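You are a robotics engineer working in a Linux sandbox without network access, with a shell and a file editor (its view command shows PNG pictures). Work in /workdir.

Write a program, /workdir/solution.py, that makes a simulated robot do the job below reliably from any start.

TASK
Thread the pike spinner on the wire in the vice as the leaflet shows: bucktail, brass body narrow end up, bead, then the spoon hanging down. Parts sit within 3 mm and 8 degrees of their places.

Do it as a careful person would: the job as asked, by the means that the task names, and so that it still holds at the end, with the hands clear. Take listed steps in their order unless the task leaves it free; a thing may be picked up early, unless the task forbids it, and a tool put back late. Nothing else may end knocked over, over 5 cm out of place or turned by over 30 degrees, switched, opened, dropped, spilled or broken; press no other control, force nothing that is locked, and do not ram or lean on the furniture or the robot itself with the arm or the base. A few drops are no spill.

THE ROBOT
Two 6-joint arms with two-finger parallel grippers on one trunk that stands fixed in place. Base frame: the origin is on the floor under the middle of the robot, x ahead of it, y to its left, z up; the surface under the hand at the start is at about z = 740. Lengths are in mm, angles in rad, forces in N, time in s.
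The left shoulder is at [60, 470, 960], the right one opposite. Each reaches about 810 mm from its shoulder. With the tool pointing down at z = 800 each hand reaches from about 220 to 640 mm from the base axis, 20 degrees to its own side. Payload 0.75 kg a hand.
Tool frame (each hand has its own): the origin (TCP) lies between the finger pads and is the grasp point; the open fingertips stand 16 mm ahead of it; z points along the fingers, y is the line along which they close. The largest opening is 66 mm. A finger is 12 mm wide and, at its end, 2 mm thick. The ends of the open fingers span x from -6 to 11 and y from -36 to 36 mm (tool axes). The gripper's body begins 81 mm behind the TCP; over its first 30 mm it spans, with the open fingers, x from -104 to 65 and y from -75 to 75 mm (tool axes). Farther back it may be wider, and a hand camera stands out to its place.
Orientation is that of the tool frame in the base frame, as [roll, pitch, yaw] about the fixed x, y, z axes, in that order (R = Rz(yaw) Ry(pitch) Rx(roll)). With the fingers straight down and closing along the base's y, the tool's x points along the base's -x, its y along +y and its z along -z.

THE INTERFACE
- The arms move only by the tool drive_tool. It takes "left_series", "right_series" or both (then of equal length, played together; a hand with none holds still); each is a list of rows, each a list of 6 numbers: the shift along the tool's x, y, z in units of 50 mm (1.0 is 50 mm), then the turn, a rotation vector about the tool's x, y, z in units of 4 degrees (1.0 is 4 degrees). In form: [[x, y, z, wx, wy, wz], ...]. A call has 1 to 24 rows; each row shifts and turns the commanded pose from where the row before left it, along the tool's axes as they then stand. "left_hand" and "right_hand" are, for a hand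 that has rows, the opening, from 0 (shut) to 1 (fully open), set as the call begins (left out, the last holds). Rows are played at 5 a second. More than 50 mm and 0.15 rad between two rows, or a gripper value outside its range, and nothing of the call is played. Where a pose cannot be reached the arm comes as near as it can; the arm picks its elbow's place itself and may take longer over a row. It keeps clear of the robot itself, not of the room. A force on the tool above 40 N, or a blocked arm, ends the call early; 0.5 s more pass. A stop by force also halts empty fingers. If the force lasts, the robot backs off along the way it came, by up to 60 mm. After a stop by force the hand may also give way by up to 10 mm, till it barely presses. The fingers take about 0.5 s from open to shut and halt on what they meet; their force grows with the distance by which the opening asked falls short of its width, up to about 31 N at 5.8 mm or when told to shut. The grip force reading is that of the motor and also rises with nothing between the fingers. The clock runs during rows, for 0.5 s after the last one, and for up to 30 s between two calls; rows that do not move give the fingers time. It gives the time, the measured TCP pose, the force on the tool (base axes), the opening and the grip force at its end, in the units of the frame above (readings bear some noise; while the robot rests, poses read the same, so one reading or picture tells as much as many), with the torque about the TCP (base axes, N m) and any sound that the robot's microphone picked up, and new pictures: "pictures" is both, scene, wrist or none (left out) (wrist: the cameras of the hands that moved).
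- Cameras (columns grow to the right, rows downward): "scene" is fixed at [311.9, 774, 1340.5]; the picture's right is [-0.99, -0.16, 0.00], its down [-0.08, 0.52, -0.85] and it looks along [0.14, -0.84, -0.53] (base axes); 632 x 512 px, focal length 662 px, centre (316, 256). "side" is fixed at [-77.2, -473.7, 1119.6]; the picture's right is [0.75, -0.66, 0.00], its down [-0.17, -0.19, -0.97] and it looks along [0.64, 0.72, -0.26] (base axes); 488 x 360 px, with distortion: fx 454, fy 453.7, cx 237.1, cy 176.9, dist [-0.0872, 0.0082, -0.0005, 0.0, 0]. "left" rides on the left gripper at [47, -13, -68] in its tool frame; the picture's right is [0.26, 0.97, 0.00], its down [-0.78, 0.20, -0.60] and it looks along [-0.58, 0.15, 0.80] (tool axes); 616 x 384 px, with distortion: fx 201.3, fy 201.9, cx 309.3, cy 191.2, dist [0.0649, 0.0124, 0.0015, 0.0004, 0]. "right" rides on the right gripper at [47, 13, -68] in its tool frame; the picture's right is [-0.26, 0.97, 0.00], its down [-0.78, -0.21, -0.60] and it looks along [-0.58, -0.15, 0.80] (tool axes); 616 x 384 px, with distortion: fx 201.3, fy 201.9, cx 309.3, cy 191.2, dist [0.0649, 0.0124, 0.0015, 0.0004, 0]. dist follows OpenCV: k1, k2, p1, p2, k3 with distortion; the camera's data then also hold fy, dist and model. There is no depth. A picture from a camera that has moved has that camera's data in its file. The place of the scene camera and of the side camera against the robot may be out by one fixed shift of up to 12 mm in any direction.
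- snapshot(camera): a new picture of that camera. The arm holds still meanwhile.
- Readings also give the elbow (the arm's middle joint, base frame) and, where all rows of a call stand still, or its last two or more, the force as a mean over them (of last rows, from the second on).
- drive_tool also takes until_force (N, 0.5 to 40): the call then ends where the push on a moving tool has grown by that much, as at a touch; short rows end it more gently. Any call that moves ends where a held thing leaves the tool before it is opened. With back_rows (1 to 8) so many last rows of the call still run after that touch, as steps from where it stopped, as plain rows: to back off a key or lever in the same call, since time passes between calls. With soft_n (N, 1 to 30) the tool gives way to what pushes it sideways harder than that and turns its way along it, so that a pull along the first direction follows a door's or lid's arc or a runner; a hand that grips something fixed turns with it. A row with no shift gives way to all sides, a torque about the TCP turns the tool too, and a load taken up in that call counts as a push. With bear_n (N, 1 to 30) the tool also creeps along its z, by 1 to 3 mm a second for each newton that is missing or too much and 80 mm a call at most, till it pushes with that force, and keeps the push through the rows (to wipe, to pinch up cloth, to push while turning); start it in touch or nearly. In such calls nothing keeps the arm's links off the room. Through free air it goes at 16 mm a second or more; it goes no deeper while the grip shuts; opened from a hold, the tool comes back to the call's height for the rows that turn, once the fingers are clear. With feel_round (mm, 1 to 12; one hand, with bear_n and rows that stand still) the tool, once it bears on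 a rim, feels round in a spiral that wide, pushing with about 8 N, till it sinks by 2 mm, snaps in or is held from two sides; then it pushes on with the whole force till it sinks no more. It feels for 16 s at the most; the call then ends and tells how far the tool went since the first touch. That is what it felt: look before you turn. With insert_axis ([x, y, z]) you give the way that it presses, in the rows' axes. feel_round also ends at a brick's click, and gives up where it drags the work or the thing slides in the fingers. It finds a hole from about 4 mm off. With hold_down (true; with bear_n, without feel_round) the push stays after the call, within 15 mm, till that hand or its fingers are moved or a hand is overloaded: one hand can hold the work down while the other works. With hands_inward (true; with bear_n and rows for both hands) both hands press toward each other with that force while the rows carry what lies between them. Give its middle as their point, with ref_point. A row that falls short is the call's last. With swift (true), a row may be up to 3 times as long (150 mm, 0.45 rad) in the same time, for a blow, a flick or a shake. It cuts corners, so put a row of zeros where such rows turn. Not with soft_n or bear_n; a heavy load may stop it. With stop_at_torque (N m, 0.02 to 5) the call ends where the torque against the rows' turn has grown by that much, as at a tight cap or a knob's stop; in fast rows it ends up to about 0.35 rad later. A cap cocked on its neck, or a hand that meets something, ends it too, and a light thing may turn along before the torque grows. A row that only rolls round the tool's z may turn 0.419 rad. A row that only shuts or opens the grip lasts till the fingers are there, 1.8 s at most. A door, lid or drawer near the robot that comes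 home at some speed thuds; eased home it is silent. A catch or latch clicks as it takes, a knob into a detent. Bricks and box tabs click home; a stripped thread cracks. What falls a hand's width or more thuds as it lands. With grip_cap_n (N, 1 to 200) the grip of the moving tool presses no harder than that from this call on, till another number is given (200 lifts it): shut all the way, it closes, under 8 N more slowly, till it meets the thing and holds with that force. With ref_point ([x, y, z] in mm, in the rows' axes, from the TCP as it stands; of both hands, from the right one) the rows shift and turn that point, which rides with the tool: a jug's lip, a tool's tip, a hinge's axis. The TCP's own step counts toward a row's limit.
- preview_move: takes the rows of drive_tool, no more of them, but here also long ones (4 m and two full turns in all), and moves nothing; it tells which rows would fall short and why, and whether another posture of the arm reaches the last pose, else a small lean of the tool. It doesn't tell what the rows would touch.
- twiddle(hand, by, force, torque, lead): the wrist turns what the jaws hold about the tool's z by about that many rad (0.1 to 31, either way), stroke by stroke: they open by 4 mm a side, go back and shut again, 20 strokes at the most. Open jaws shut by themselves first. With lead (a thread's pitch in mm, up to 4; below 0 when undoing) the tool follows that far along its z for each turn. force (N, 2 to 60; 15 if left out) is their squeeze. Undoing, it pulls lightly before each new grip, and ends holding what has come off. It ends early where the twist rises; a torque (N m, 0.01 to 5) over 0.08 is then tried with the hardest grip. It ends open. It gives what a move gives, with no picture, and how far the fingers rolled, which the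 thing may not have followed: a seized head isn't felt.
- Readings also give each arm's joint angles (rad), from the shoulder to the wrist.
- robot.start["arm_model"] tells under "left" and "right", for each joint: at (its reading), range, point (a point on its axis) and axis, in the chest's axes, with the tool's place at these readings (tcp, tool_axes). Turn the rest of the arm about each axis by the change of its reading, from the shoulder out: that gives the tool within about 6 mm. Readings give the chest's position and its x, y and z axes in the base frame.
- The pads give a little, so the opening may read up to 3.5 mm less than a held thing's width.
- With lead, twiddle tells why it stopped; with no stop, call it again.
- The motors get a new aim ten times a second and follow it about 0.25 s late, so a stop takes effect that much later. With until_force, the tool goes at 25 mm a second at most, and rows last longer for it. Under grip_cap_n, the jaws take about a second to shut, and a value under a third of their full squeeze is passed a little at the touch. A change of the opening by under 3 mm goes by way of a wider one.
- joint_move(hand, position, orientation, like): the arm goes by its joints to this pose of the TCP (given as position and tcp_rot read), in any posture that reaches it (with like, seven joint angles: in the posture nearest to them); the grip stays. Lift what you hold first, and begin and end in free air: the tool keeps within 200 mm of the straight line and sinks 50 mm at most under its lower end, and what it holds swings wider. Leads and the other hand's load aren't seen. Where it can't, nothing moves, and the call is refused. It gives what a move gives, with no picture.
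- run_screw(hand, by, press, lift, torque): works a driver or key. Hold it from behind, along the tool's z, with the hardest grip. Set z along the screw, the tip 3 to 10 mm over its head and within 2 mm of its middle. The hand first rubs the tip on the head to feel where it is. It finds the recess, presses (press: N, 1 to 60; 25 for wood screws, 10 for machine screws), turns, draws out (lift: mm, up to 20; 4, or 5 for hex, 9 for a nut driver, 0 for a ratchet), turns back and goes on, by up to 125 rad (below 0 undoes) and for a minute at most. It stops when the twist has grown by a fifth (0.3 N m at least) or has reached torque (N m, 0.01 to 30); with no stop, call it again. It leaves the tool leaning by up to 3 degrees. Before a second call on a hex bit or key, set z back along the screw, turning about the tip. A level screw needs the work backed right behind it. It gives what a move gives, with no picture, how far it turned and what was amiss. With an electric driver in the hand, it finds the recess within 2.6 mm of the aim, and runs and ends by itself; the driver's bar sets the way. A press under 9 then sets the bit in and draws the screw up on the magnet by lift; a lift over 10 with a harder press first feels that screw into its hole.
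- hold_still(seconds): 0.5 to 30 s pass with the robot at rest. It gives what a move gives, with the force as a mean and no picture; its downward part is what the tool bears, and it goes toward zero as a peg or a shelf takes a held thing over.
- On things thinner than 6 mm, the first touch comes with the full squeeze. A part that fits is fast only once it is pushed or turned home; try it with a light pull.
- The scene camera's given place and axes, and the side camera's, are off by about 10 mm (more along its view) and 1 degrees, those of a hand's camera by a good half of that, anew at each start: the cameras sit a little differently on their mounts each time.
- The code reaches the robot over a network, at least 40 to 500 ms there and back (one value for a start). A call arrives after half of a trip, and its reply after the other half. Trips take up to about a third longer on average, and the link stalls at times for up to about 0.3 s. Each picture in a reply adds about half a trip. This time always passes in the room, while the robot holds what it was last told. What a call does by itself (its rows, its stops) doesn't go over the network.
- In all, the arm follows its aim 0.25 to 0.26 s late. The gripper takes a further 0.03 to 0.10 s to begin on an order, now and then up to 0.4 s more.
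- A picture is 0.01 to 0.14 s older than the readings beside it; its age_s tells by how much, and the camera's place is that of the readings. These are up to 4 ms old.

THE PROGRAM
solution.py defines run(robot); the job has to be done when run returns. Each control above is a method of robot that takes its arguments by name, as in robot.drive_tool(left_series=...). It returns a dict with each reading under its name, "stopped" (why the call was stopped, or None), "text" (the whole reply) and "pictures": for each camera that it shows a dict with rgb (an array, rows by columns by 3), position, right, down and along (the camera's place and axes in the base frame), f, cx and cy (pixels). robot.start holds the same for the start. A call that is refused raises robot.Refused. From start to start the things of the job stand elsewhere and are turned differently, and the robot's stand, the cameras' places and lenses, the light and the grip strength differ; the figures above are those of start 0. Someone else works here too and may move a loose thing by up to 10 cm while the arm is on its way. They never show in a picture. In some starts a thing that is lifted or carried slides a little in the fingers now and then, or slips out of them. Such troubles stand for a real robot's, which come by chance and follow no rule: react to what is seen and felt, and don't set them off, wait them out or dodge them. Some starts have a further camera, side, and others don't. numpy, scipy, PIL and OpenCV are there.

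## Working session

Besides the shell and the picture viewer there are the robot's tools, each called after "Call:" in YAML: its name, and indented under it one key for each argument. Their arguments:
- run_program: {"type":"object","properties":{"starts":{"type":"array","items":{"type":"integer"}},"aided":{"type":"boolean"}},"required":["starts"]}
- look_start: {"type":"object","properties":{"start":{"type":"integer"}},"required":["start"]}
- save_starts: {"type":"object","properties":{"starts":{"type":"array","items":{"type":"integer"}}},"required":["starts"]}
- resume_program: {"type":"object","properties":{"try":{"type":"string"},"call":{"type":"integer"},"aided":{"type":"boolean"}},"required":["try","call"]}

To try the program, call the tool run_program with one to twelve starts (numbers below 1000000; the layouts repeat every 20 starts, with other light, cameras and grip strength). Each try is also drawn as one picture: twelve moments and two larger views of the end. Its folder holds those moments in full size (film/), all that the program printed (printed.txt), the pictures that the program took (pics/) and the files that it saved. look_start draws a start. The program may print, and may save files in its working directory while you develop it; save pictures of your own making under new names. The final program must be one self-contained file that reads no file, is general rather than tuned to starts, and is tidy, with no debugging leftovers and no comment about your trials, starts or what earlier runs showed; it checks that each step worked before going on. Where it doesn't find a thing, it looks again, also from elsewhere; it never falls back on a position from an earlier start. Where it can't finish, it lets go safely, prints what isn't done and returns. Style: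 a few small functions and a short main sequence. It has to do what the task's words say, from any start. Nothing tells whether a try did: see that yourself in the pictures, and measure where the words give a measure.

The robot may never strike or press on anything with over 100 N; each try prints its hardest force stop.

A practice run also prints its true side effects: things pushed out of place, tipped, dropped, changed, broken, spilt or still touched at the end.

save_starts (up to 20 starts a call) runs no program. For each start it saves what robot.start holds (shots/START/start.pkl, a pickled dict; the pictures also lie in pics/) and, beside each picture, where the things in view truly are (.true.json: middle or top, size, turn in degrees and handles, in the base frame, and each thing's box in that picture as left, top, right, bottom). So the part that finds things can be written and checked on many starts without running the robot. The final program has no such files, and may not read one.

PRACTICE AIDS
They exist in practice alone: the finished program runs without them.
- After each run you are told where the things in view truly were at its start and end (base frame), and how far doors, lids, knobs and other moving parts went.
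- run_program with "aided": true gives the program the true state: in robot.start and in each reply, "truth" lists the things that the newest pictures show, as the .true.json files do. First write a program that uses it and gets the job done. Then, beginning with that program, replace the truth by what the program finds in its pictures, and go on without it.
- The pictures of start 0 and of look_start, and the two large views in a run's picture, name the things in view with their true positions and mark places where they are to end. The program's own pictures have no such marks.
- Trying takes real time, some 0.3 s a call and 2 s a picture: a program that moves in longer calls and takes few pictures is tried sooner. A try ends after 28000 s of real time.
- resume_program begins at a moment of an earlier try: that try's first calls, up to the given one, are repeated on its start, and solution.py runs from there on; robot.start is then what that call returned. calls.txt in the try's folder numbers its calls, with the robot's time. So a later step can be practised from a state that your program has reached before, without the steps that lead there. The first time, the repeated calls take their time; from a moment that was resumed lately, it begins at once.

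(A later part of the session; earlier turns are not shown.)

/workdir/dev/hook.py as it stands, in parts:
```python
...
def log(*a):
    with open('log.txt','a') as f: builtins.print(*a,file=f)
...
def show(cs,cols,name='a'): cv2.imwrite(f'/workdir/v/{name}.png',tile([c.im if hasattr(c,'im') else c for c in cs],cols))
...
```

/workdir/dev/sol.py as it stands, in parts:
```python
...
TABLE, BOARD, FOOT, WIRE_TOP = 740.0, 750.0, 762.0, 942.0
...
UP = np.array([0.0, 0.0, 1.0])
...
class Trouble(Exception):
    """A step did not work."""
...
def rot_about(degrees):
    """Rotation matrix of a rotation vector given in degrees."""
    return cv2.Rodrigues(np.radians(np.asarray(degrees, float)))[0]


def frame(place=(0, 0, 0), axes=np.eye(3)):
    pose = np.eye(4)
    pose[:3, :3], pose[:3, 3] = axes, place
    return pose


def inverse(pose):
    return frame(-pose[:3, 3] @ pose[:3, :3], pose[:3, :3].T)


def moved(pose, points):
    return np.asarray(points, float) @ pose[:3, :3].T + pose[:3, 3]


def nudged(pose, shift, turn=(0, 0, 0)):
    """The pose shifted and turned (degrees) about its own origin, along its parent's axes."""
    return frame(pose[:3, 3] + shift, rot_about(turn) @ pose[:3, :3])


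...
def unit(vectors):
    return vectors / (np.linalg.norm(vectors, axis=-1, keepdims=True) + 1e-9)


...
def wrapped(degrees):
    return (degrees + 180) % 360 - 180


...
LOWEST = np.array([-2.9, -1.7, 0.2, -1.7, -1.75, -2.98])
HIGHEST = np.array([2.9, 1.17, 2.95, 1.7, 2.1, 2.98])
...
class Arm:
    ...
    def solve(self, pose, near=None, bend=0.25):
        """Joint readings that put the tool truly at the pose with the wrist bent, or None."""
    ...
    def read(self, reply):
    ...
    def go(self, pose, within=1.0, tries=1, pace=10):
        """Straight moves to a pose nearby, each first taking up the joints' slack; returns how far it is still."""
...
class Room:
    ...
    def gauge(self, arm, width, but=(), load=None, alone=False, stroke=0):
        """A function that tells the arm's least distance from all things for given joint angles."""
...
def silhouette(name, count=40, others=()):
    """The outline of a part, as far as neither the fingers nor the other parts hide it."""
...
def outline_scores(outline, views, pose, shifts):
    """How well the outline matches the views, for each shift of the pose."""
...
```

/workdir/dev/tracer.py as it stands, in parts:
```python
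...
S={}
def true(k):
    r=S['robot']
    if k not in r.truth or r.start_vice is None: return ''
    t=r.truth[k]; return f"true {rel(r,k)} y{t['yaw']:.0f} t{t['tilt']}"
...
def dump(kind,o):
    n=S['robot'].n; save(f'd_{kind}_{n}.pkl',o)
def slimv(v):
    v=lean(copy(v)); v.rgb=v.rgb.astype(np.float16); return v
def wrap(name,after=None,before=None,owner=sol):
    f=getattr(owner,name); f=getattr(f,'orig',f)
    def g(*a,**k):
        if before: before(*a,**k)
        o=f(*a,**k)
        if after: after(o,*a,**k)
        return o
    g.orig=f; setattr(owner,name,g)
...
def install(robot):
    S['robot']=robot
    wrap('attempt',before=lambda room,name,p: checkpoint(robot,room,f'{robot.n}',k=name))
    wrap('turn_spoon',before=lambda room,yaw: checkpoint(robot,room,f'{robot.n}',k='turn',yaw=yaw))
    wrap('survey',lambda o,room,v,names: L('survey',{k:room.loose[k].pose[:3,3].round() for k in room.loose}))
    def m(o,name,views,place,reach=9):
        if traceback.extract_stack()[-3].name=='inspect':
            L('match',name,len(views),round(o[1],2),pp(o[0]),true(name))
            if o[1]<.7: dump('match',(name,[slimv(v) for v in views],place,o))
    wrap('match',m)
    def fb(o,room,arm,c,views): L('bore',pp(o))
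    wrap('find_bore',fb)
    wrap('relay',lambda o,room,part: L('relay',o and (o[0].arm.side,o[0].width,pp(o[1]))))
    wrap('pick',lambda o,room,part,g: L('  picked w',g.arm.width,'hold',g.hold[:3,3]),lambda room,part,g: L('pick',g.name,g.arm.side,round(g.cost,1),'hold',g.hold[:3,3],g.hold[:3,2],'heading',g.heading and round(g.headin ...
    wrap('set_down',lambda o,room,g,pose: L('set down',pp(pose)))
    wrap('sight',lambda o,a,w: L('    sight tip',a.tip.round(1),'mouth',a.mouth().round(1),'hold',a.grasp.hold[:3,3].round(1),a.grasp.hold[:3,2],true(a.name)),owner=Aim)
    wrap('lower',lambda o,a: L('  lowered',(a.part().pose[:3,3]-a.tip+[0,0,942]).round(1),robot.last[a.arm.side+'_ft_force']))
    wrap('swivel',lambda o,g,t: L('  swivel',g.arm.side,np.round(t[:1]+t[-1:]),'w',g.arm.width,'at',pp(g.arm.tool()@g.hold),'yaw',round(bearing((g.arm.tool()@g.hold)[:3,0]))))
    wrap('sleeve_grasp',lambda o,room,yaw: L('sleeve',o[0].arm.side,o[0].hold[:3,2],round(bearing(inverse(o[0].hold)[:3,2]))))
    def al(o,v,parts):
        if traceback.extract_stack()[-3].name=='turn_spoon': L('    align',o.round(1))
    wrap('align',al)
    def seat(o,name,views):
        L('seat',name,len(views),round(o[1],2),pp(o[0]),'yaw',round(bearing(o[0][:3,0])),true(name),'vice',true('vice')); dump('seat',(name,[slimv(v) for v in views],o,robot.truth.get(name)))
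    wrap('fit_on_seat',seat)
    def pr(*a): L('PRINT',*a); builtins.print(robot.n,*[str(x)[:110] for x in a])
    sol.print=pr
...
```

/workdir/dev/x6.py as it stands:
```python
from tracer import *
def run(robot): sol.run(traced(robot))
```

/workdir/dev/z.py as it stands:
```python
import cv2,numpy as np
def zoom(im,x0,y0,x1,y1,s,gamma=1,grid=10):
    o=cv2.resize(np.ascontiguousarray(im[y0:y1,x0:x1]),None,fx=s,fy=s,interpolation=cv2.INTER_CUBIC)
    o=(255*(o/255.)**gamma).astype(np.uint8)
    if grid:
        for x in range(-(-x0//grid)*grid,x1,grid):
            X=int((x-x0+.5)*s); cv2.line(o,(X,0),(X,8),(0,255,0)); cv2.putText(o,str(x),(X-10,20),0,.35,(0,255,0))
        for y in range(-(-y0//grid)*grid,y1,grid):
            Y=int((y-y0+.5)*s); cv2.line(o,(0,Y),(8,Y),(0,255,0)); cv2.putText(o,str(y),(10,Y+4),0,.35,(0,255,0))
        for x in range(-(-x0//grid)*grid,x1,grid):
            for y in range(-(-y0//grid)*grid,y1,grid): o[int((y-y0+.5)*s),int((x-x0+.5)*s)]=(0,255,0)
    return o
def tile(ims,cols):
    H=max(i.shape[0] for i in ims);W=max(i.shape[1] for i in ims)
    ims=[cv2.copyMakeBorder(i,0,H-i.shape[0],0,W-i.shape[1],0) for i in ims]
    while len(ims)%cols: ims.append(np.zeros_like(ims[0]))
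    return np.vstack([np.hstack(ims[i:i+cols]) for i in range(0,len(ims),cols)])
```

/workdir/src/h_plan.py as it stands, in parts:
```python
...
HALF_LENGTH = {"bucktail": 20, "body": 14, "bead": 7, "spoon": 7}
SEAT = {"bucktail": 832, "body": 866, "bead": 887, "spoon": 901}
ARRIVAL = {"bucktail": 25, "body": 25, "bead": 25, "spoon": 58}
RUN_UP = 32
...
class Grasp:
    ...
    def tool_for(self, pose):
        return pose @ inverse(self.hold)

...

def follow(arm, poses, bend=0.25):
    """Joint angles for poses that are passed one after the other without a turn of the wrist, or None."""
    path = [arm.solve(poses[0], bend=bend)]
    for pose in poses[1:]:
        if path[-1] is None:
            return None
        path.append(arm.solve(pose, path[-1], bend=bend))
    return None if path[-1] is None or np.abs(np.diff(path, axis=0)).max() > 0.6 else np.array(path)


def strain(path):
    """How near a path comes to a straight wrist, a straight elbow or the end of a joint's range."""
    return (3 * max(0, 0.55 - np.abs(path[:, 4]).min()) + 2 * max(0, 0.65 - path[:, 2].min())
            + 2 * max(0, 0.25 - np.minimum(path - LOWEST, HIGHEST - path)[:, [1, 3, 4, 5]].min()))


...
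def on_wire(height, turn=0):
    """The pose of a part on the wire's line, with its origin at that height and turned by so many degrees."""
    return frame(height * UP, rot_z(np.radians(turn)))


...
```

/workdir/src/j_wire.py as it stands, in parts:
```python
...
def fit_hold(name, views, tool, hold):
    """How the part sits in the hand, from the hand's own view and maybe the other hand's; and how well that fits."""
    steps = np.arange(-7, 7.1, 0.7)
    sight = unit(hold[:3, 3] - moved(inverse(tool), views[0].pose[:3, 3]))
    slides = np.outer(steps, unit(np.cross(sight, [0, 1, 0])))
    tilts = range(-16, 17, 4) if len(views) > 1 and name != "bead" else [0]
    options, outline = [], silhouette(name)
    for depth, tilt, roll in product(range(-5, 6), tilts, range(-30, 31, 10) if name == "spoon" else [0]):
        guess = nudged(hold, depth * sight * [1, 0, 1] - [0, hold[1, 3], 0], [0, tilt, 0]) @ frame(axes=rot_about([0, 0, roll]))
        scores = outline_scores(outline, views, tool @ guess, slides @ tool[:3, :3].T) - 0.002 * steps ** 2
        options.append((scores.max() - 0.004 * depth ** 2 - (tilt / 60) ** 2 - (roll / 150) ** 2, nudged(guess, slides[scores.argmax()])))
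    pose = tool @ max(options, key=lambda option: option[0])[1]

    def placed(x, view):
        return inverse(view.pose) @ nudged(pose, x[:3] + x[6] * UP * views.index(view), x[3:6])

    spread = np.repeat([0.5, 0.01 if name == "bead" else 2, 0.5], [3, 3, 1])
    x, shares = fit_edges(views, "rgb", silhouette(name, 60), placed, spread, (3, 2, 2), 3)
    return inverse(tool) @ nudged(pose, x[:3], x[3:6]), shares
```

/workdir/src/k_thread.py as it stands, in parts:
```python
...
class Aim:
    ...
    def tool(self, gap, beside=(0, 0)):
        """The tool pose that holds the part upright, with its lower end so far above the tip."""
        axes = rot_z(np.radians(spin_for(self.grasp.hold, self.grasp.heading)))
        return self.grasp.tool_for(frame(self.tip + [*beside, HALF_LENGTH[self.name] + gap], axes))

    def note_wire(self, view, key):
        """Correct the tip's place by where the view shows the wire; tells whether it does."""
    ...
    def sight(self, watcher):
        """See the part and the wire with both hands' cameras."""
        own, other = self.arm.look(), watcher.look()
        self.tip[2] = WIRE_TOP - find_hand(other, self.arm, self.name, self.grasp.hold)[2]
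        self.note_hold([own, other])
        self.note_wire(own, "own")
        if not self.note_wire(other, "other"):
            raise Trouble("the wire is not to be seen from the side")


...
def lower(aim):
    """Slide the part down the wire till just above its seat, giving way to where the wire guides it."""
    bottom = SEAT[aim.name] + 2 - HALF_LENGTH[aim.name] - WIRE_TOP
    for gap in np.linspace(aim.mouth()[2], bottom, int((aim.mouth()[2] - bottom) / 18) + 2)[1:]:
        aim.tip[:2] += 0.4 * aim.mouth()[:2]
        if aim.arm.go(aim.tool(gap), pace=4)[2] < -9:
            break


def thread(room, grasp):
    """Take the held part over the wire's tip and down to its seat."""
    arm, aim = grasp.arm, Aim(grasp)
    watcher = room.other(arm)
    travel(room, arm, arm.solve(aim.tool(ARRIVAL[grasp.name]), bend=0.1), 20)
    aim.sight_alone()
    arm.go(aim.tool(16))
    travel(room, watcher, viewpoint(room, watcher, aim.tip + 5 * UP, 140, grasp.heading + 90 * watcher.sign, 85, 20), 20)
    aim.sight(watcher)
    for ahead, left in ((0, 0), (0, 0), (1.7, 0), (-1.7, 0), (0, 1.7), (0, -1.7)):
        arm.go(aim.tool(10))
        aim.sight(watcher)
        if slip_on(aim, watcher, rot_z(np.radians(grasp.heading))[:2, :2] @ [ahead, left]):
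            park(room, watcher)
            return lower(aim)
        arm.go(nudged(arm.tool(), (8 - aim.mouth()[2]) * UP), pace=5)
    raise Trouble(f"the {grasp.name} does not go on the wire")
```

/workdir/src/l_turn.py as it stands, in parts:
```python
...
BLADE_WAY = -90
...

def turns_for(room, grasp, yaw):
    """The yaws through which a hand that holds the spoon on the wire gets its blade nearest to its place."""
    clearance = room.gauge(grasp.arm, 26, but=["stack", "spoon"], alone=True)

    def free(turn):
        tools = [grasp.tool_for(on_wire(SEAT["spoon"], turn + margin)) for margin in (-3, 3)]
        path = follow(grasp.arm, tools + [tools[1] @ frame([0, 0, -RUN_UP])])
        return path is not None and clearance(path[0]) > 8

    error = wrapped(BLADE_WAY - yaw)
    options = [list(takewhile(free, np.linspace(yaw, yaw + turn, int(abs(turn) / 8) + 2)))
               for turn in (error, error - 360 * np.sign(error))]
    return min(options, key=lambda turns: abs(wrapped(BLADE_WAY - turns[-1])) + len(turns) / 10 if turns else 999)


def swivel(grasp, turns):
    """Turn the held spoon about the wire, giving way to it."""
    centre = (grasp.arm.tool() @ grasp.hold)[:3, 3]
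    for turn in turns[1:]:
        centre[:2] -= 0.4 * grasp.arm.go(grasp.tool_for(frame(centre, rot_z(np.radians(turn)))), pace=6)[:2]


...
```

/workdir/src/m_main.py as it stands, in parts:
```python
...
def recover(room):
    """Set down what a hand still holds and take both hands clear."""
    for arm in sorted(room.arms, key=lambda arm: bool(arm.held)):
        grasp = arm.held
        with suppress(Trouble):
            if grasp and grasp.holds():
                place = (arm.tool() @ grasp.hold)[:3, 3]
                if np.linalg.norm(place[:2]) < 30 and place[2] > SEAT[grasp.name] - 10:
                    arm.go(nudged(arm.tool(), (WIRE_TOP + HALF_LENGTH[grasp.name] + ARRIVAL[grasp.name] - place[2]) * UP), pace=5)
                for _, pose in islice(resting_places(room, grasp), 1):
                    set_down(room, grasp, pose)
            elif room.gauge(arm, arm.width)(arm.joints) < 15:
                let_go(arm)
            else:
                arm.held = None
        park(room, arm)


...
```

Call:
run_program:
  starts: [0,18]
  aided: true

```text
start 0: the program ran to its end; ended at 798 s after 409 calls; force stops 0; side effects: none; picture: runs/026_start0/film.png
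truly, at the start (base frame, mm): yellow bucktail middle [379.0, 71.0, 760.0], turned -82.0 degrees; brass spinner body middle [423.0, -58.0, 764.0], turned 108.0 degrees; red bead middle [569.0, 209.0, 757.0], turned 145.0 degrees; spinner spoon middle [436.0, -15.0, 758.0], turned 155.0 degrees; spinner vice middle [520.0, 50.0, 846.0], turned -90.0 degrees; spinner board middle [520.0, 50.0, 779.0], turned -90.0 degrees
truly, at the end (base frame, mm): yellow bucktail middle [519.0, 52.0, 832.0], turned 20.0 degrees; brass spinner body middle [519.0, 52.0, 866.0], turned 156.0 degrees; red bead middle [519.0, 52.0, 887.0], turned 138.0 degrees; spinner spoon middle [519.0, 47.0, 880.0], turned -90.0 degrees
80 Trying again: the wire is not to be seen from the side.
357 Trying again: the left hand cannot get there.
407 The spinner is threaded.

start 18: the program ran to its end; ended at 1081 s after 568 calls; force stops 0; side effects: none; picture: runs/026_start18/film.png
truly, at the start (base frame, mm): yellow bucktail middle [658.0, -175.0, 749.0], turned -74.0 degrees; brass spinner body middle [513.0, -254.0, 764.0], turned 141.0 degrees; red bead middle [498.0, 183.0, 748.0], turned -161.0 degrees; spinner spoon middle [544.0, -205.0, 758.0], turned -170.0 degrees; spinner vice middle [520.0, -50.0, 846.0], turned -90.0 degrees; spinner board middle [520.0, -50.0, 779.0], turned -90.0 degrees
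truly, at the end (base frame, mm): yellow bucktail middle [523.0, -54.0, 832.0], turned -123.0 degrees; brass spinner body middle [523.0, -55.0, 866.0], turned 77.0 degrees; red bead middle [523.0, -55.0, 887.0], turned 112.0 degrees; spinner spoon middle [523.0, -58.0, 880.0], turned -88.0 degrees
522 Trying again: the left hand cannot get there.
566 The spinner is threaded.
```

```bash
cd /workdir && for s in 0 18; do echo == $s; grep -v checkpoint runs/026_start$s/log.txt | sed 's/  */ /g; s/\[ /[/g; s/ \]/]/g' | cut -c1-175; done
```

```text
== 0
41 survey {'bucktail': array([-140., 21., 759.]), 'body': array([-96., -107., 764.]), 'bead': array([49., 159., 757.]), 'spoon': array([-61., -60., 758.])}
50 match bucktail 3 0.85 [-139.3 20.8 759.6] [179. 0. -179.] true [-141. 21. 760.] y-82 t0
50 pick bucktail left -0.1 hold [-0.71 -0. 2.2] [-0.56 0. -0.83] heading -42
62 picked w 20.1 hold [-0.73 -0.59 1.52]
71 sight tip [0.1 0.5 944.] mouth [-0.2 0.8 15.5] hold [0.3 -0. 1.1] [-0.56 -0.01 -0.83] true [-1. 1. 978.] y-122 t2
74 sight tip [-0.5 1.1 944.5] mouth [0.1 -0.2 9.2] hold [0.6 -0.1 0.8] [-0.58 -0. -0.82] true [0. 0. 972.] y-122 t0
80 PRINT Trying again: the wire is not to be seen from the side.
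93 set down [-72. 120. 770.] [-161. 0. -179.]
105 match bucktail 3 0.89 [-71.1 118.5 770.3] [67. 0. -67.] true [-72. 118. 770.] y-52 t0
105 pick bucktail left -0.1 hold [-0.71 0. 2.2] [-0.56 0. -0.83] heading -42
117 picked w 20.5 hold [-1.28 -0.02 2.7]
126 sight tip [-1.7 1.4 944.5] mouth [1.8 -0.8 15.7] hold [-0.5 -0.1 1.8] [-0.53 -0.01 -0.85] true [0. 1. 979.] y20 t2
129 sight tip [-1.9 1.7 944.] mouth [0.3 0.4 9.2] hold [-0.2 -0.1 1.6] [-0.54 -0.01 -0.84] true [-1. 1. 972.] y20 t2
137 sight tip [-1.7 1.6 945.5] mouth [-0.2 -0. -17.4] hold [-0.2 -0.2 1.5] [-0.53 -0.01 -0.85] true [-1. 1. 946.] y21 t2
146 lowered [0. -0. 835.8] [1.2, -0.4, 2.6]
158 seat bucktail 2 0.89 [-0.4 0.5 832.] [-11. 0. 11.] yaw 0 true [-2. 1. 832.] y21 t0 vice true [-1. 1. 846.] y-90 t0
167 match body 3 0.96 [-96.1 -107.6 762.9] [-85. 0. 85.] true [-97. -108. 764.] y108 t0
167 pick body right -0.4 hold [0.97 -0. 7.22] [-0.72 0. -0.69] heading 48
180 picked w 13.3 hold [0.93 0.13 8.]
189 sight tip [-0.9 0. 941.5] mouth [-1.1 -1.4 17.4] hold [2.2 0.3 5.5] [-0.7 0.04 -0.71] true [-3. 0. 974.] y158 t1
192 sight tip [-1.4 0.2 941.5] mouth [-1.7 -1.4 12.] hold [2.2 0.4 5.4] [-0.74 0.02 -0.68] true [-2. -1. 968.] y156 t2
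200 sight tip [-1.5 -0.6 942.] mouth [0.6 0.8 -16.6] hold [2.2 0.4 5.4] [-0.71 0.03 -0.7] true [-1. 1. 940.] y157 t2
206 lowered [0. -0. 867.4] [-0.4, 0.5, 1.7]
219 seat body 2 0.85 [0.9 0.5 866.4] [-137. 1. 137.] yaw 0 true [-1. 2. 866.] y157 t0 vice true [-1. 1. 846.] y-90 t0
228 match bead 3 0.96 [49.7 159.3 757.7] [160. 0. -160.] true [49. 159. 757.] y145 t0
228 bore [49.7 159.3 757.7] [0. 0. 180.]
228 pick bead left -0.1 hold [3.91 -0. 10.] [-0.79 0. -0.62] heading -72
244 picked w 14.1 hold [3.89 -1.08 10.99]
253 sight tip [-1. 1.4 945.5] mouth [-0.5 0. 11.7] hold [5.2 0.2 8.9] [-0.79 0.01 -0.62] true [-2. 0. 963.] y138 t0
256 sight tip [-0.7 1. 946.] mouth [-1.2 -0.8 6.6] hold [5.1 0.2 9.1] [-0.79 0.01 -0.62] true [-2. -1. 958.] y138 t0
262 sight tip [-0.7 0.9 946.5] mouth [1.4 -2.1 -17.6] hold [4. 0.2 11.1] [-0.79 0.01 -0.62] true [-1. 0. 934.] y138 t0
267 lowered [0.3 0.2 889.1] [1.0, -0.4, 2.4]
279 seat bead 2 0.9 [0.2 0.2 887.9] [101. 1. -100.] yaw 0 true [-1. 1. 887.] y139 t0 vice true [-1. 1. 846.] y-90 t0
288 match spoon 3 0.89 [-61.6 -61. 757.8] [13. 107. 12.] true [-84. -64. 758.] y155 t107
288 pick spoon right 2.3 hold [4.74 0. 11.44] [-0.93 0. 0.37] heading 38
300 picked w 7.9 hold [4.16 -0.11 11.3]
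312 sight tip [-1.2 -1.8 936.5] mouth [1. 0.2 22.7] hold [4.6 -0.1 10.1] [-0.92 -0.01 0.39] true [5. 5. 950.] y40 t1
315 sight tip [-1.7 -1.8 938.] mouth [2.4 0.3 8.6] hold [4.5 -0.1 10.6] [-0.93 -0.01 0.38] true [6. 6. 937.] y39 t0
323 sight tip [-1.7 -1.8 939.1] mouth [1.1 -0.1 -17.1] hold [4.3 -0.2 10.8] [-0.93 -0.01 0.37] true [5. 6. 912.] y39 t0
327 lowered [0.3 -0.3 904.2] [-4.3, -4.8, 3.2]
328 swivel right [39. 32.] w 7.9 at [-0.6 -2.8 902.] [-40. 0. 72.] yaw 32
340 seat spoon 2 0.83 [-0.2 -0.6 901.3] [29. 8. 6.] yaw 35 true [2. 3. 880.] y31 t8 vice true [-1. 1. 846.] y-90 t0
340 sleeve left [-0.94 0. -0.34] -10
343 align [-1.6 2.6 0.5]
347 align [-1.4 2.1 1.]
357 PRINT Trying again: the left hand cannot get there.
371 seat spoon 2 0.85 [0.1 0.1 901.3] [-32. 8. 18.] yaw -14 true [3. 1. 880.] y-12 t7 vice true [-1. 1. 846.] y-90 t0
371 sleeve left [-0.94 0. -0.34] 0
376 align [0.1 1. 0.5]
380 align [0.1 1.5 0.5]
395 swivel left [-14. -90.] w 8.1 at [0.1 0.1 902.] [-154. 0. 63.] yaw -90
407 seat spoon 2 0.86 [0.1 0.5 901.7] [-93. 9. 3.] yaw -90 true [-1. -3. 880.] y-90 t8 vice true [-1. 1. 846.] y-90 t0
407 PRINT The spinner is threaded.
== 18
41 survey {'bucktail': array([135., -125., 750.]), 'body': array([-7., -204., 764.]), 'bead': array([-21., 233., 747.]), 'spoon': array([40., -140., 759.])}
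50 match bucktail 3 0.61 [136.8 -125.4 750.] [12. 99. -6.] true [138. -125. 749.] y-74 t102
50 relay ('right', 22, '[-72.4 118.9 760.3] [72. 99. -6.]')
50 pick bucktail right 0.3 hold [9.26 0. 11.5] [0.87 0. 0.5] heading None
63 picked w 20.2 hold [8.64 0.63 12.03]
72 set down [-72.4 118.9 760.3] [72. 99. -6.]
84 match bucktail 3 0.91 [-69.8 122.9 759.8] [70. 103. -6.] true [-70. 124. 759.] y-11 t102
84 pick bucktail left -0.5 hold [-3.8 0. 7.76] [-1. 0. -0.03] heading -49
96 picked w 17.5 hold [-3.97 -0.57 7.59]
105 sight tip [-0.6 -0.2 942.] mouth [-2. 0. 20.] hold [-9.6 0.5 5.4] [-1. 0.05 -0.06] true [-7. 6. 976.] y180 t1
108 sight tip [-0.8 0. 941.5] mouth [2.1 -0.3 15.5] hold [-10.9 0.2 6.7] [-1. 0.08 -0.03] true [-3. 7. 970.] y180 t3
115 sight tip [-0.2 -0.5 942.] mouth [-2.2 -0.7 9.9] hold [-10.7 -0.3 6.1] [-0.99 0.1 -0.07] true [-7. 6. 965.] y179 t3
122 sight tip [-0.3 -0.7 942.5] mouth [-0.7 -0.8 10.4] hold [-11.1 -0.5 6.9] [-0.99 0.11 -0.04] true [-5. 6. 966.] y179 t5
133 sight tip [-0.1 -0.8 942.5] mouth [1.2 -0.1 11.1] hold [-11.5 -0.4 7.3] [-0.99 0.11 -0.04] true [-3. 7. 966.] y179 t5
139 sight tip [-0.2 -1.2 942.] mouth [-0.7 1.5 -13.1] hold [-12.5 0.1 11.1] [-0.98 0.1 0.17] true [-5. 8. 940.] y179 t5
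148 lowered [0.3 -0.7 841.7] [-6.6, 10.2, 9.9]
162 seat bucktail 2 0.4 [0.1 1. 832.5] [54. 1. -54.] yaw 0 true [-40. 64. 759.] y-158 t102 vice true [2. -3. 846.] y-90 t0
199 survey {'body': array([-7., -204., 764.]), 'bead': array([-21., 233., 747.]), 'spoon': array([39., -141., 759.]), 'bucktail': array([-40., 66., 760.])}
208 match bucktail 3 0.77 [-39.7 64.5 759.8] [-69. 100. 19.] true [-40. 64. 759.] y-158 t102
208 relay ('left', 22, '[-73.1 120.2 760.2] [-9. 100. 19.]')
208 pick bucktail left 0.0 hold [9.26 0. 11.5] [0.87 0. 0.5] heading None
220 picked w 19.5 hold [9.62 0.55 12.22]
228 set down [-73.1 120.2 760.2] [-9. 100. 19.]
238 match bucktail 3 0.9 [-70. 124.1 760.1] [-12. 103. 9.] true [-69. 126. 759.] y-102 t102
238 pick bucktail left 0.0 hold [-4.03 -0. 9.76] [-1. 0. -0.03] heading -49
251 picked w 20.1 hold [-3.59 -0.34 9.98]
260 sight tip [1.3 -2.8 941.] mouth [-0.8 -0.3 21.5] hold [-3.4 -0.1 9.7] [-0.99 -0.03 -0.11] true [0. -2. 983.] y-126 t3
263 sight tip [1. -2.5 942.] mouth [-0.1 0.1 8.6] hold [-3.4 -0. 9.3] [-0.99 -0.02 -0.11] true [2. -3. 971.] y-126 t1
269 sight tip [1.7 -3.3 942.5] mouth [-0.3 0.1 -18.1] hold [-3.8 0. 10.4] [-0.99 -0.01 -0.11] true [2. -3. 944.] y-126 t1
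278 lowered [0.1 -0.5 834.] [-5.1, 5.3, 4.0]
291 seat bucktail 2 0.76 [-0.1 -2. 832.] [54. 1. -54.] yaw 0 true [3. -4. 832.] y-123 t0 vice true [3. -4. 846.] y-90 t0
300 match body 3 0.93 [-5.7 -205.3 764.1] [147. 0. -147.] true [-7. -205. 764.] y141 t0
300 pick body right -0.1 hold [0.96 0. 4.68] [-0.56 0. -0.83] heading 43
315 picked w 13.6 hold [0.27 -0.92 5.06]
324 sight tip [1.7 -4.2 942.] mouth [0.9 -1.7 16.4] hold [0.6 -0.1 4.7] [-0.56 0. -0.83] true [3. -6. 972.] y65 t0
327 sight tip [1.5 -4.3 942.5] mouth [1.8 0.5 13.] hold [0.6 -0.1 4.8] [-0.56 0. -0.83] true [4. -3. 969.] y65 t1
335 sight tip [1.5 -4. 942.5] mouth [2.2 1.4 -19.4] hold [1.3 -0.3 6.3] [-0.39 -0.01 -0.92] true [2. -4. 938.] y65 t0
341 lowered [0.3 -0.2 868.] [0.7, 0.1, 2.7]
353 seat body 2 0.82 [-0.1 -0.6 866.8] [175. 1. -175.] yaw 0 true [2. -4. 866.] y77 t0 vice true [2. -4. 846.] y-90 t0
362 match bead 3 0.82 [-22.3 233.2 748.4] [-93. 0. 93.] true [-22. 233. 748.] y-161 t97
393 bore [-22.3 233.2 748.4] [129. 93. 0.]
393 pick bead left -0.6 hold [3.12 0. 10.] [-1. 0. -0.03] heading -49
406 picked w 14.4 hold [2.87 0.18 10.07]
416 sight tip [1.4 -3.5 942.] mouth [-0.2 -2.1 16.1] hold [1.4 0.4 12.7] [-1. -0. -0.04] true [-1. -3. 964.] y112 t4
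419 sight tip [1.6 -4.2 942.] mouth [-2.4 3.2 6.7] hold [2.6 0.3 9.5] [-1. -0. -0.04] true [-1. -1. 956.] y112 t4
425 sight tip [2.3 -4.7 942.] mouth [0.2 -0.2 -16.3] hold [2.3 0.2 10.1] [-1. -0. -0.04] true [2. -4. 933.] y111 t4
430 lowered [0.3 -0.2 888.5] [-4.2, 5.0, 3.0]
442 seat bead 2 0.68 [0.3 0.3 886.6] [-74. 0. 74.] yaw 0 true [3. -4. 887.] y111 t0 vice true [2. -4. 846.] y-90 t0
451 match spoon 3 0.91 [40.1 -140.7 759.] [48. 107. 13.] true [24. -156. 758.] y-170 t107
451 pick spoon right 0.1 hold [4.64 -0. 7.59] [-0.96 0. 0.28] heading 43
465 picked w 8.2 hold [4.15 0.03 7.46]
476 sight tip [-0.2 -5.4 941.] mouth [1. 0. 16.8] hold [4.8 -0.3 6.6] [-0.96 0.01 0.28] true [8. 2. 946.] y49 t2
479 sight tip [0.5 -5.2 941.] mouth [-2.2 0.4 6.3] hold [4.8 -0.2 6.6] [-0.96 0.01 0.27] true [5. 2. 935.] y49 t0
485 sight tip [1.6 -5. 942.] mouth [0.1 0.9 -16.8] hold [4.7 -0.1 7.2] [-0.96 -0. 0.27] true [8. 2. 913.] y49 t0
489 lowered [0.1 0.4 902.8] [-2.1, -2.7, 2.9]
496 swivel right [48. -6.] w 8.3 at [1.2 -3.9 901.1] [-62. 1. 56.] yaw -6
509 seat spoon 2 0.94 [0.3 -0.5 901.5] [2. 8. -11.] yaw -9 true [7. -4. 880.] y-7 t8 vice true [3. -4. 846.] y-90 t0
509 sleeve left [-0.94 0. -0.34] 0
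512 align [0.2 -5. 2.5]
516 align [0.3 -5. 1.5]
522 PRINT Trying again: the left hand cannot get there.
537 seat spoon 2 0.77 [0. 0.1 901.3] [-29. 7. -15.] yaw -44 true [6. -7. 880.] y-34 t8 vice true [3. -4. 846.] y-90 t0
537 sleeve left [-0.94 0. -0.34] 0
540 align [-1.5 -2. 0.5]
544 align [-1.4 -2.1 1.]
554 swivel left [-44. -90.] w 8.7 at [2.7 0.8 902.3] [-132. 0. 42.] yaw -90
566 seat spoon 2 0.79 [-0.1 -0.8 900.8] [-92. 8. 2.] yaw -90 true [3. -8. 880.] y-88 t8 vice true [3. -4. 846.] y-90 t0
566 PRINT The spinner is threaded.
```

```bash
cd /workdir && ls runs/026_start18/pics | grep png | tr '\n' ' ' | cut -c1-700; cat > dev/pics.py <<'E'
from hook import *
import sys
run,first,n=sys.argv[1],int(sys.argv[2]),int(sys.argv[3])
L=[f for f in sorted(glob.glob(f'/workdir/runs/{run}/pics/*.png'),key=lambda f:int(f.split('/')[-1].split('_')[0])) if int(f.split('/')[-1].split('_')[0])>=first][:n]
o=[]
for f in L:
    i=cv2.imread(f); c=i[50:300,183:433] if 'scene' not in f else cv2.resize(i,(250,250)); c=cv2.resize(c,None,fx=1.3,fy=1.3,interpolation=cv2.INTER_CUBIC); c=(255*(c/255)**.7).astype(np.uint8); cv2.putText(c,f.split('/')[-1],(3,12),0,.45,(0,255,255)); o.append(c)
show(o,4)
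E
cd dev && rm -f ../v/a.png && python pics.py 026_start18 100 8
```

```text
000_left.png 000_right.png 000_scene.png 000_side.png 011_left.png 014_left.png 018_left.png 022_left.png 026_left.png 032_right.png 036_right.png 040_right.png 044_right.png 047_right.png 051_scene.png 055_right.png 059_right.png 063_right.png 067_right.png 072_right.png 098_left.png 102_left.png 105_left.png 109_left.png 113_left.png 124_left.png 128_left.png 130_right.png 132_left.png 133_right.png 140_left.png 141_right.png 148_left.png 149_right.png 160_left.png 161_right.png 167_left.png 168_right.png 186_left.png 194_right.png 200_left.png 203_left.png 206_left.png 209_left.png 213_left.png 218_right.png 221_right.png 225_right.png 228_right.png 231_right.png 234_scene.png 237_left.pn
```

View /workdir/v/a.png

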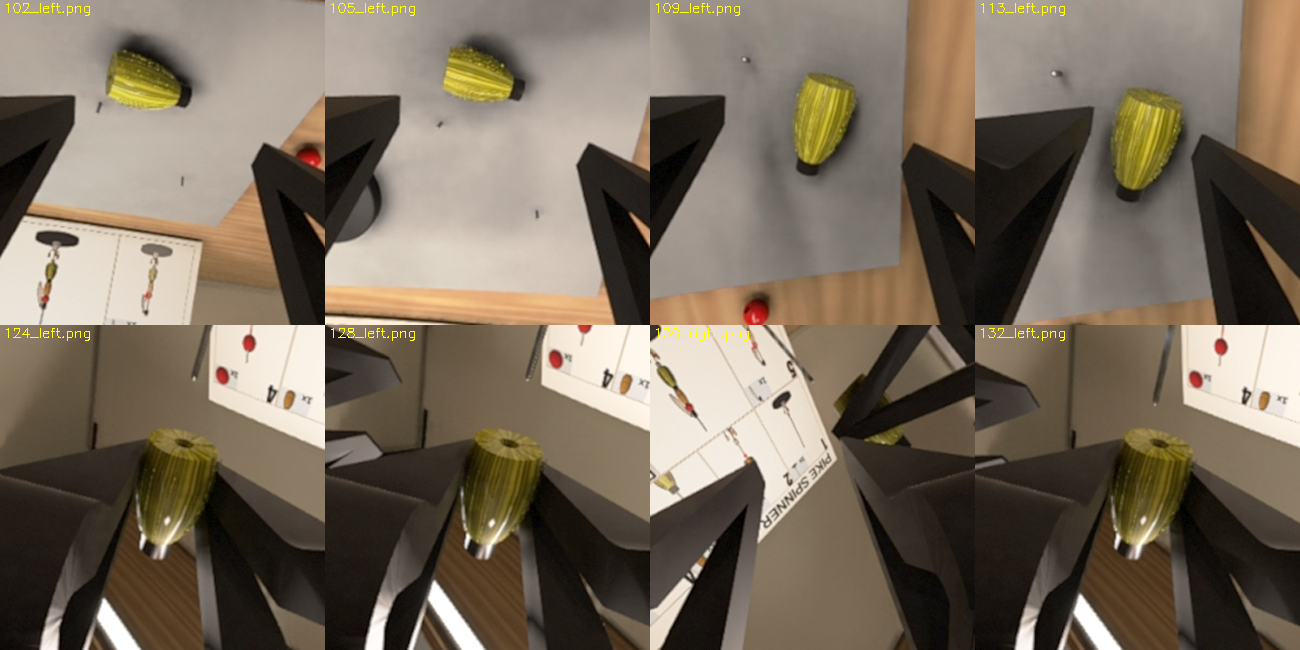

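```bash
cd /workdir && cat > dev/ed.py <<'E'
def sub(p,old,new):
    p='/workdir/src/'+p if '/' not in p else p
    s=open(p).read(); assert s.count(old)==1,(p,old,s.count(old)); open(p,'w').write(s.replace(old,new))
def between(p,a,b,new):
    p='/workdir/src/'+p; s=open(p).read(); i=s.index(a); j=s.index(b,i+1) if b else len(s); open(p,'w').write(s[:i]+new+s[j:])
E
cd dev && python - <<'E'
from ed import *
between('h_plan.py','def follow(','def strain','''def walk(arm, poses):
    """Joint angles for poses that are passed one after the other, as far as that goes without a turn of the wrist."""
    last = None
    for pose in poses:
        q = arm.solve(pose, last)
        if q is None or (last is not None and np.abs(q - last).max() > 0.6):
            return
        yield (last := q)


def follow(arm, poses):
    """Joint angles for all the poses, or None."""
    path = np.array(list(walk(arm, poses)))
    return path if len(path) == len(poses) else None


''')
between('l_turn.py','def turns_for','def swivel','''def turns_for(room, grasp, yaw):
    """The yaws through which a hand that holds the spoon on the wire gets its blade nearest to its place."""
    arm, error, options = grasp.arm, wrapped(BLADE_WAY - yaw), []
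    clearance = room.gauge(arm, 26, but=["stack", "spoon"], alone=True)

    def free(q):
        back = arm.solve(arm.tool(q) @ frame([0, 0, -RUN_UP]), q, bend=0.12)
        return back is not None and (q > LOWEST).all() and (q < HIGHEST).all() and clearance(q) > 8

    for turn in (error, error - 360 * np.sign(error)):
        turns = np.linspace(yaw, yaw + turn, int(abs(turn) / 7) + 2)
        path = takewhile(free, walk(arm, (grasp.tool_for(on_wire(SEAT["spoon"], each)) for each in turns)))
        options.append(list(turns[:len(list(path))]))
    return min(options, key=lambda turns: abs(wrapped(BLADE_WAY - turns[-1])) + len(turns) / 10 if turns else 999)


''')
between('j_wire.py','    steps = np.arange(-7, 7.1, 0.7)','    pose = tool @ max','''    steps = np.arange(-14, 14.1, 0.7)
    sight = unit(hold[:3, 3] - moved(inverse(tool), views[0].pose[:3, 3]))
    slides = np.outer(steps, unit(np.cross(sight, [0, 1, 0])))
    tilts = range(-16, 17, 4) if len(views) > 1 and name != "bead" else [0]
    options, outline = [], silhouette(name)
    for depth, tilt, roll in product(1.2 * np.arange(-13, 9), tilts, range(-30, 31, 10) if name == "spoon" else [0]):
        guess = nudged(hold, depth * sight * [1, 0, 1] - [0, hold[1, 3], 0], [0, tilt, 0]) @ frame(axes=rot_about([0, 0, roll]))
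        scores = outline_scores(outline, views, tool @ guess, slides @ tool[:3, :3].T)
        scores += 0.1 * np.exp(-steps ** 2 / 50 - depth ** 2 / 25) - (tilt / 60) ** 2 - (roll / 150) ** 2
        options.append((scores.max(), nudged(guess, slides[scores.argmax()])))
''')
sub('k_thread.py','''        if not self.note_wire(other, "other"):
''','''        self.note_wire(other, "other")
        if "other" not in self.sightings:
''')
sub('k_thread.py','''[2] < -9:
            break
''','''[2] < -9:
            raise Trouble(f"the {aim.name} sticks on the wire")
''')
sub('m_main.py','''                place = (arm.tool() @ grasp.hold)[:3, 3]
                if np.linalg.norm(place[:2]) < 30 and place[2] > SEAT[grasp.name] - 10:
                    arm.go(nudged(arm.tool(), (WIRE_TOP + HALF_LENGTH[grasp.name] + ARRIVAL[grasp.name] - place[2]) * UP), pace=5)
''','''                lift_off(grasp)
''')
sub('k_thread.py','''def thread(room''','''def lift_off(grasp):
    """Take a part that is held on or next to the wire up clear of it."""
    x, y, z = (grasp.arm.tool() @ grasp.hold)[:3, 3]
    if np.hypot(x, y) < 25 and z > SEAT[grasp.name] - 10:
        for _ in np.arange(z, WIRE_TOP + HALF_LENGTH[grasp.name] + ARRIVAL[grasp.name] - 8, 15):
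            grasp.arm.go(nudged(grasp.arm.tool(), 15 * UP), pace=5)


def thread(room''')
sub('/workdir/dev/tracer.py',"""    wrap('lower',""","""    def fh(o,name,views,tool,hold):
        S['shares']=o[1]; S['pend']=(name,[slimv(v) for v in views],tool,hold,o,true(name)); dump('hold',S['pend'])
        if len(views)==1: L('    alone',o[0][:3,3].round(1),o[1])
    wrap('fit_hold',fh)
    wrap('lower',""")
sub('/workdir/dev/tracer.py',"a.grasp.hold[:3,2],true(a.name)),owner=Aim)","S['shares'],true(a.name)),owner=Aim)")
sub('/workdir/dev/tracer.py',"{k:room.loose[k].pose[:3,3].round() for k in room.loose}","*[f'{k} {room.loose[k].pose[:3,3].round()}' for k in room.loose]")
E
cd .. && ./build.sh dev/x6.py && cat > dev/lg.sh <<'E'
#!/bin/bash
# lg.sh run-glob [regex]
for d in /workdir/runs/$1; do echo "== $(basename $d)"; grep -v checkpoint $d/log.txt | grep -E "${2:-.}" | sed 's/  */ /g; s/\[ /[/g; s/ \]/]/g; s/\. / /g; s/\.\]/]/g' | cut -c1-170; done
E
chmod +x dev/lg.sh; cd dev; python t9.py 0 3 4 5 8 13 16 19 2>&1 | cut -c1-140 | tail -32; ls ../runs | grep 016
```

```text
0 bucktail [ 1.  -0.3 -1.4] [0.9] [0.88 0.76] [-0.4  0.4 -0.2] [-0.1  0.4 -0.5] 1.0 0.5
0 body [1.3 1.5 2. ] [0.78] [0.54 0.93] [ 0.2 -0.3 -0.5] [ 1.4  0.3 -2.7] 2.0 0.3
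0 bead [ 0.8 -0.6 -2. ] [0.98] [0.93 0.83] [-0.1 -0.6 -0.2] [-0.5 -0.5  0.4] 0.0 0.1
0 spoon [3.4 2.9 5. ] [0.83] [0.8  0.75] [ 0.3  0.1 -1. ] [ 0.3  0.1 -1.4] 1.0 2.8
3 body [ 1.6  1.2 -1.5] [0.86] [0.84 0.8 ] [ 0.2 -0.2 -1.9] [ 0.4 -0.2 -2.1] 4.0 0.3
3 bead [ 0.  0. -1.] [0.93] [0.96 1.  ] [0.5 0.8 1.3] [ 1.3  0.6 -0.2] 0.0 0.1
3 spoon [ 1.6  1.2 -1.5] [0.86] [0.84 0.67] [ 0.1 -0.6 -0. ] [ 0.3 -0.4 -0.8] 2.0 2.6
4 bucktail [-1.2  0.1  2.9] [0.9] [0.75 0.61] [ 3.  -0.2  0.7] [ 4.1 -0.4 -0.5] 2.0 0.5
4 bead [ 2.2  2.1 -3.5] [0.91] [0.86 0.9 ] [-0.7  0.4  0.4] [-1.   0.4  1.1] 0.0 0.1
4 spoon [-0. -0.  6.] [0.88] [0.87 0.76] [0.5 0.4 0. ] [ 1.1  0.2 -1.3] 1.0 2.6
5 bucktail [ 1.8 -1.7 -1. ] [0.87] [0.84 0.75] [ 0.5  0.8 -0.7] [ 0.7  0.7 -0.8] 2.0 0.7
5 bead [-1.9 -1.6  0. ] [0.93] [0.93 1.  ] [ 0.1 -0.8  0.3] [ 0.5 -0.7 -0.6] 0.0 0.1
5 spoon [ 3.1 -1.7  0. ] [0.73] [0.67 0.89] [0.2 0.4 1.2] [0.2 0.7 1.9] 2.0 2.6
8 bucktail [-0.8  0.7  0. ] [0.82] [0.81 0.81] [-0.8 -0.1  1. ] [-0.3 -0.2  0.6] 1.0 0.4
8 bead [-0.7  0.7 -0.5] [0.85] [0.86 1.  ] [ 1.3 -0.1  0.7] [1.  0.1 1.2] 0.0 0.1
8 spoon [ 1.2 -0.9  0. ] [0.47] [0.52 0.65] [1.2 0.3 2.7] [ 2.1 -0.2 -0.7] 1.0 2.7
13 bucktail [-0.2  0.2  3. ] [0.76] [0.75 0.62] [ 2.2 -0.2 -2.7] [ 2.5 -0.1 -3.1] 2.0 0.6
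13 body [ 0.9 -0.5 -3.5] [0.91] [0.89 0.84] [ 0.5  0.6 -0.5] [ 0.7  0.5 -0.9] 3.0 0.4
13 bead [ 0.   0.  -3.5] [0.83] [0.8 1. ] [ 0.5  0.6 -0.3] [ 0.5  0.5 -0.5] 0.0 0.1
13 spoon [-0.   0.   4.5] [0.93] [0.86 0.76] [ 0.3 -0.  -0.2] [ 0.9  0.1 -1.2] 3.0 2.9
16 bucktail [ 0.3 -0.4  1. ] [0.72] [0.61 0.95] [0.6 0.1 0.1] [ 1.1  0.  -0.8] 3.0 0.5
16 body [ 0.1  0.  -1. ] [0.88] [0.88 1.  ] [0.3 0.3 0.1] [ 0.4  0.3 -0.3] 5.0 0.3
16 bead [ 1.2  0.9 -2. ] [0.88] [0.9  0.94] [-0.4 -3.8 -0.7] [ 0.3 -3.7 -1.8] 0.0 0.1
16 spoon [ 0.  -0.  -0.5] [0.84] [0.9  0.65] [-1.1  0.4  0. ] [-0.9  0.4 -0. ] 0.0 2.5
19 bucktail [ 0.5 -0.2 -1.5] [0.77] [0.79 0.63] [ 0.6 -0.9 -0. ] [ 0.9 -1.  -0.5] 1.0 0.5
19 body [ 0.9 -0.5 -1.5] [0.89] [0.88 0.83] [ 0.7 -1.5 -0.1] [ 1.5 -1.6 -1.2] 2.0 0.3
19 bead [ 0.4 -0.2 -1.5] [0.67] [0.94 1.  ] [ 1.7  0.3 -3.1] [ 2.8  0.3 -5.3] 0.0 0.2
19 spoon [ 0.9 -0.5 -2. ] [0.78] [0.73 0.72] [1.7 0.3 0.2] [ 1.8  0.4 -0.4] 1.0 2.7
016_start0
016_start13
016_start16
016_start19
016_start3
016_start4
016_start5
016_start8
```

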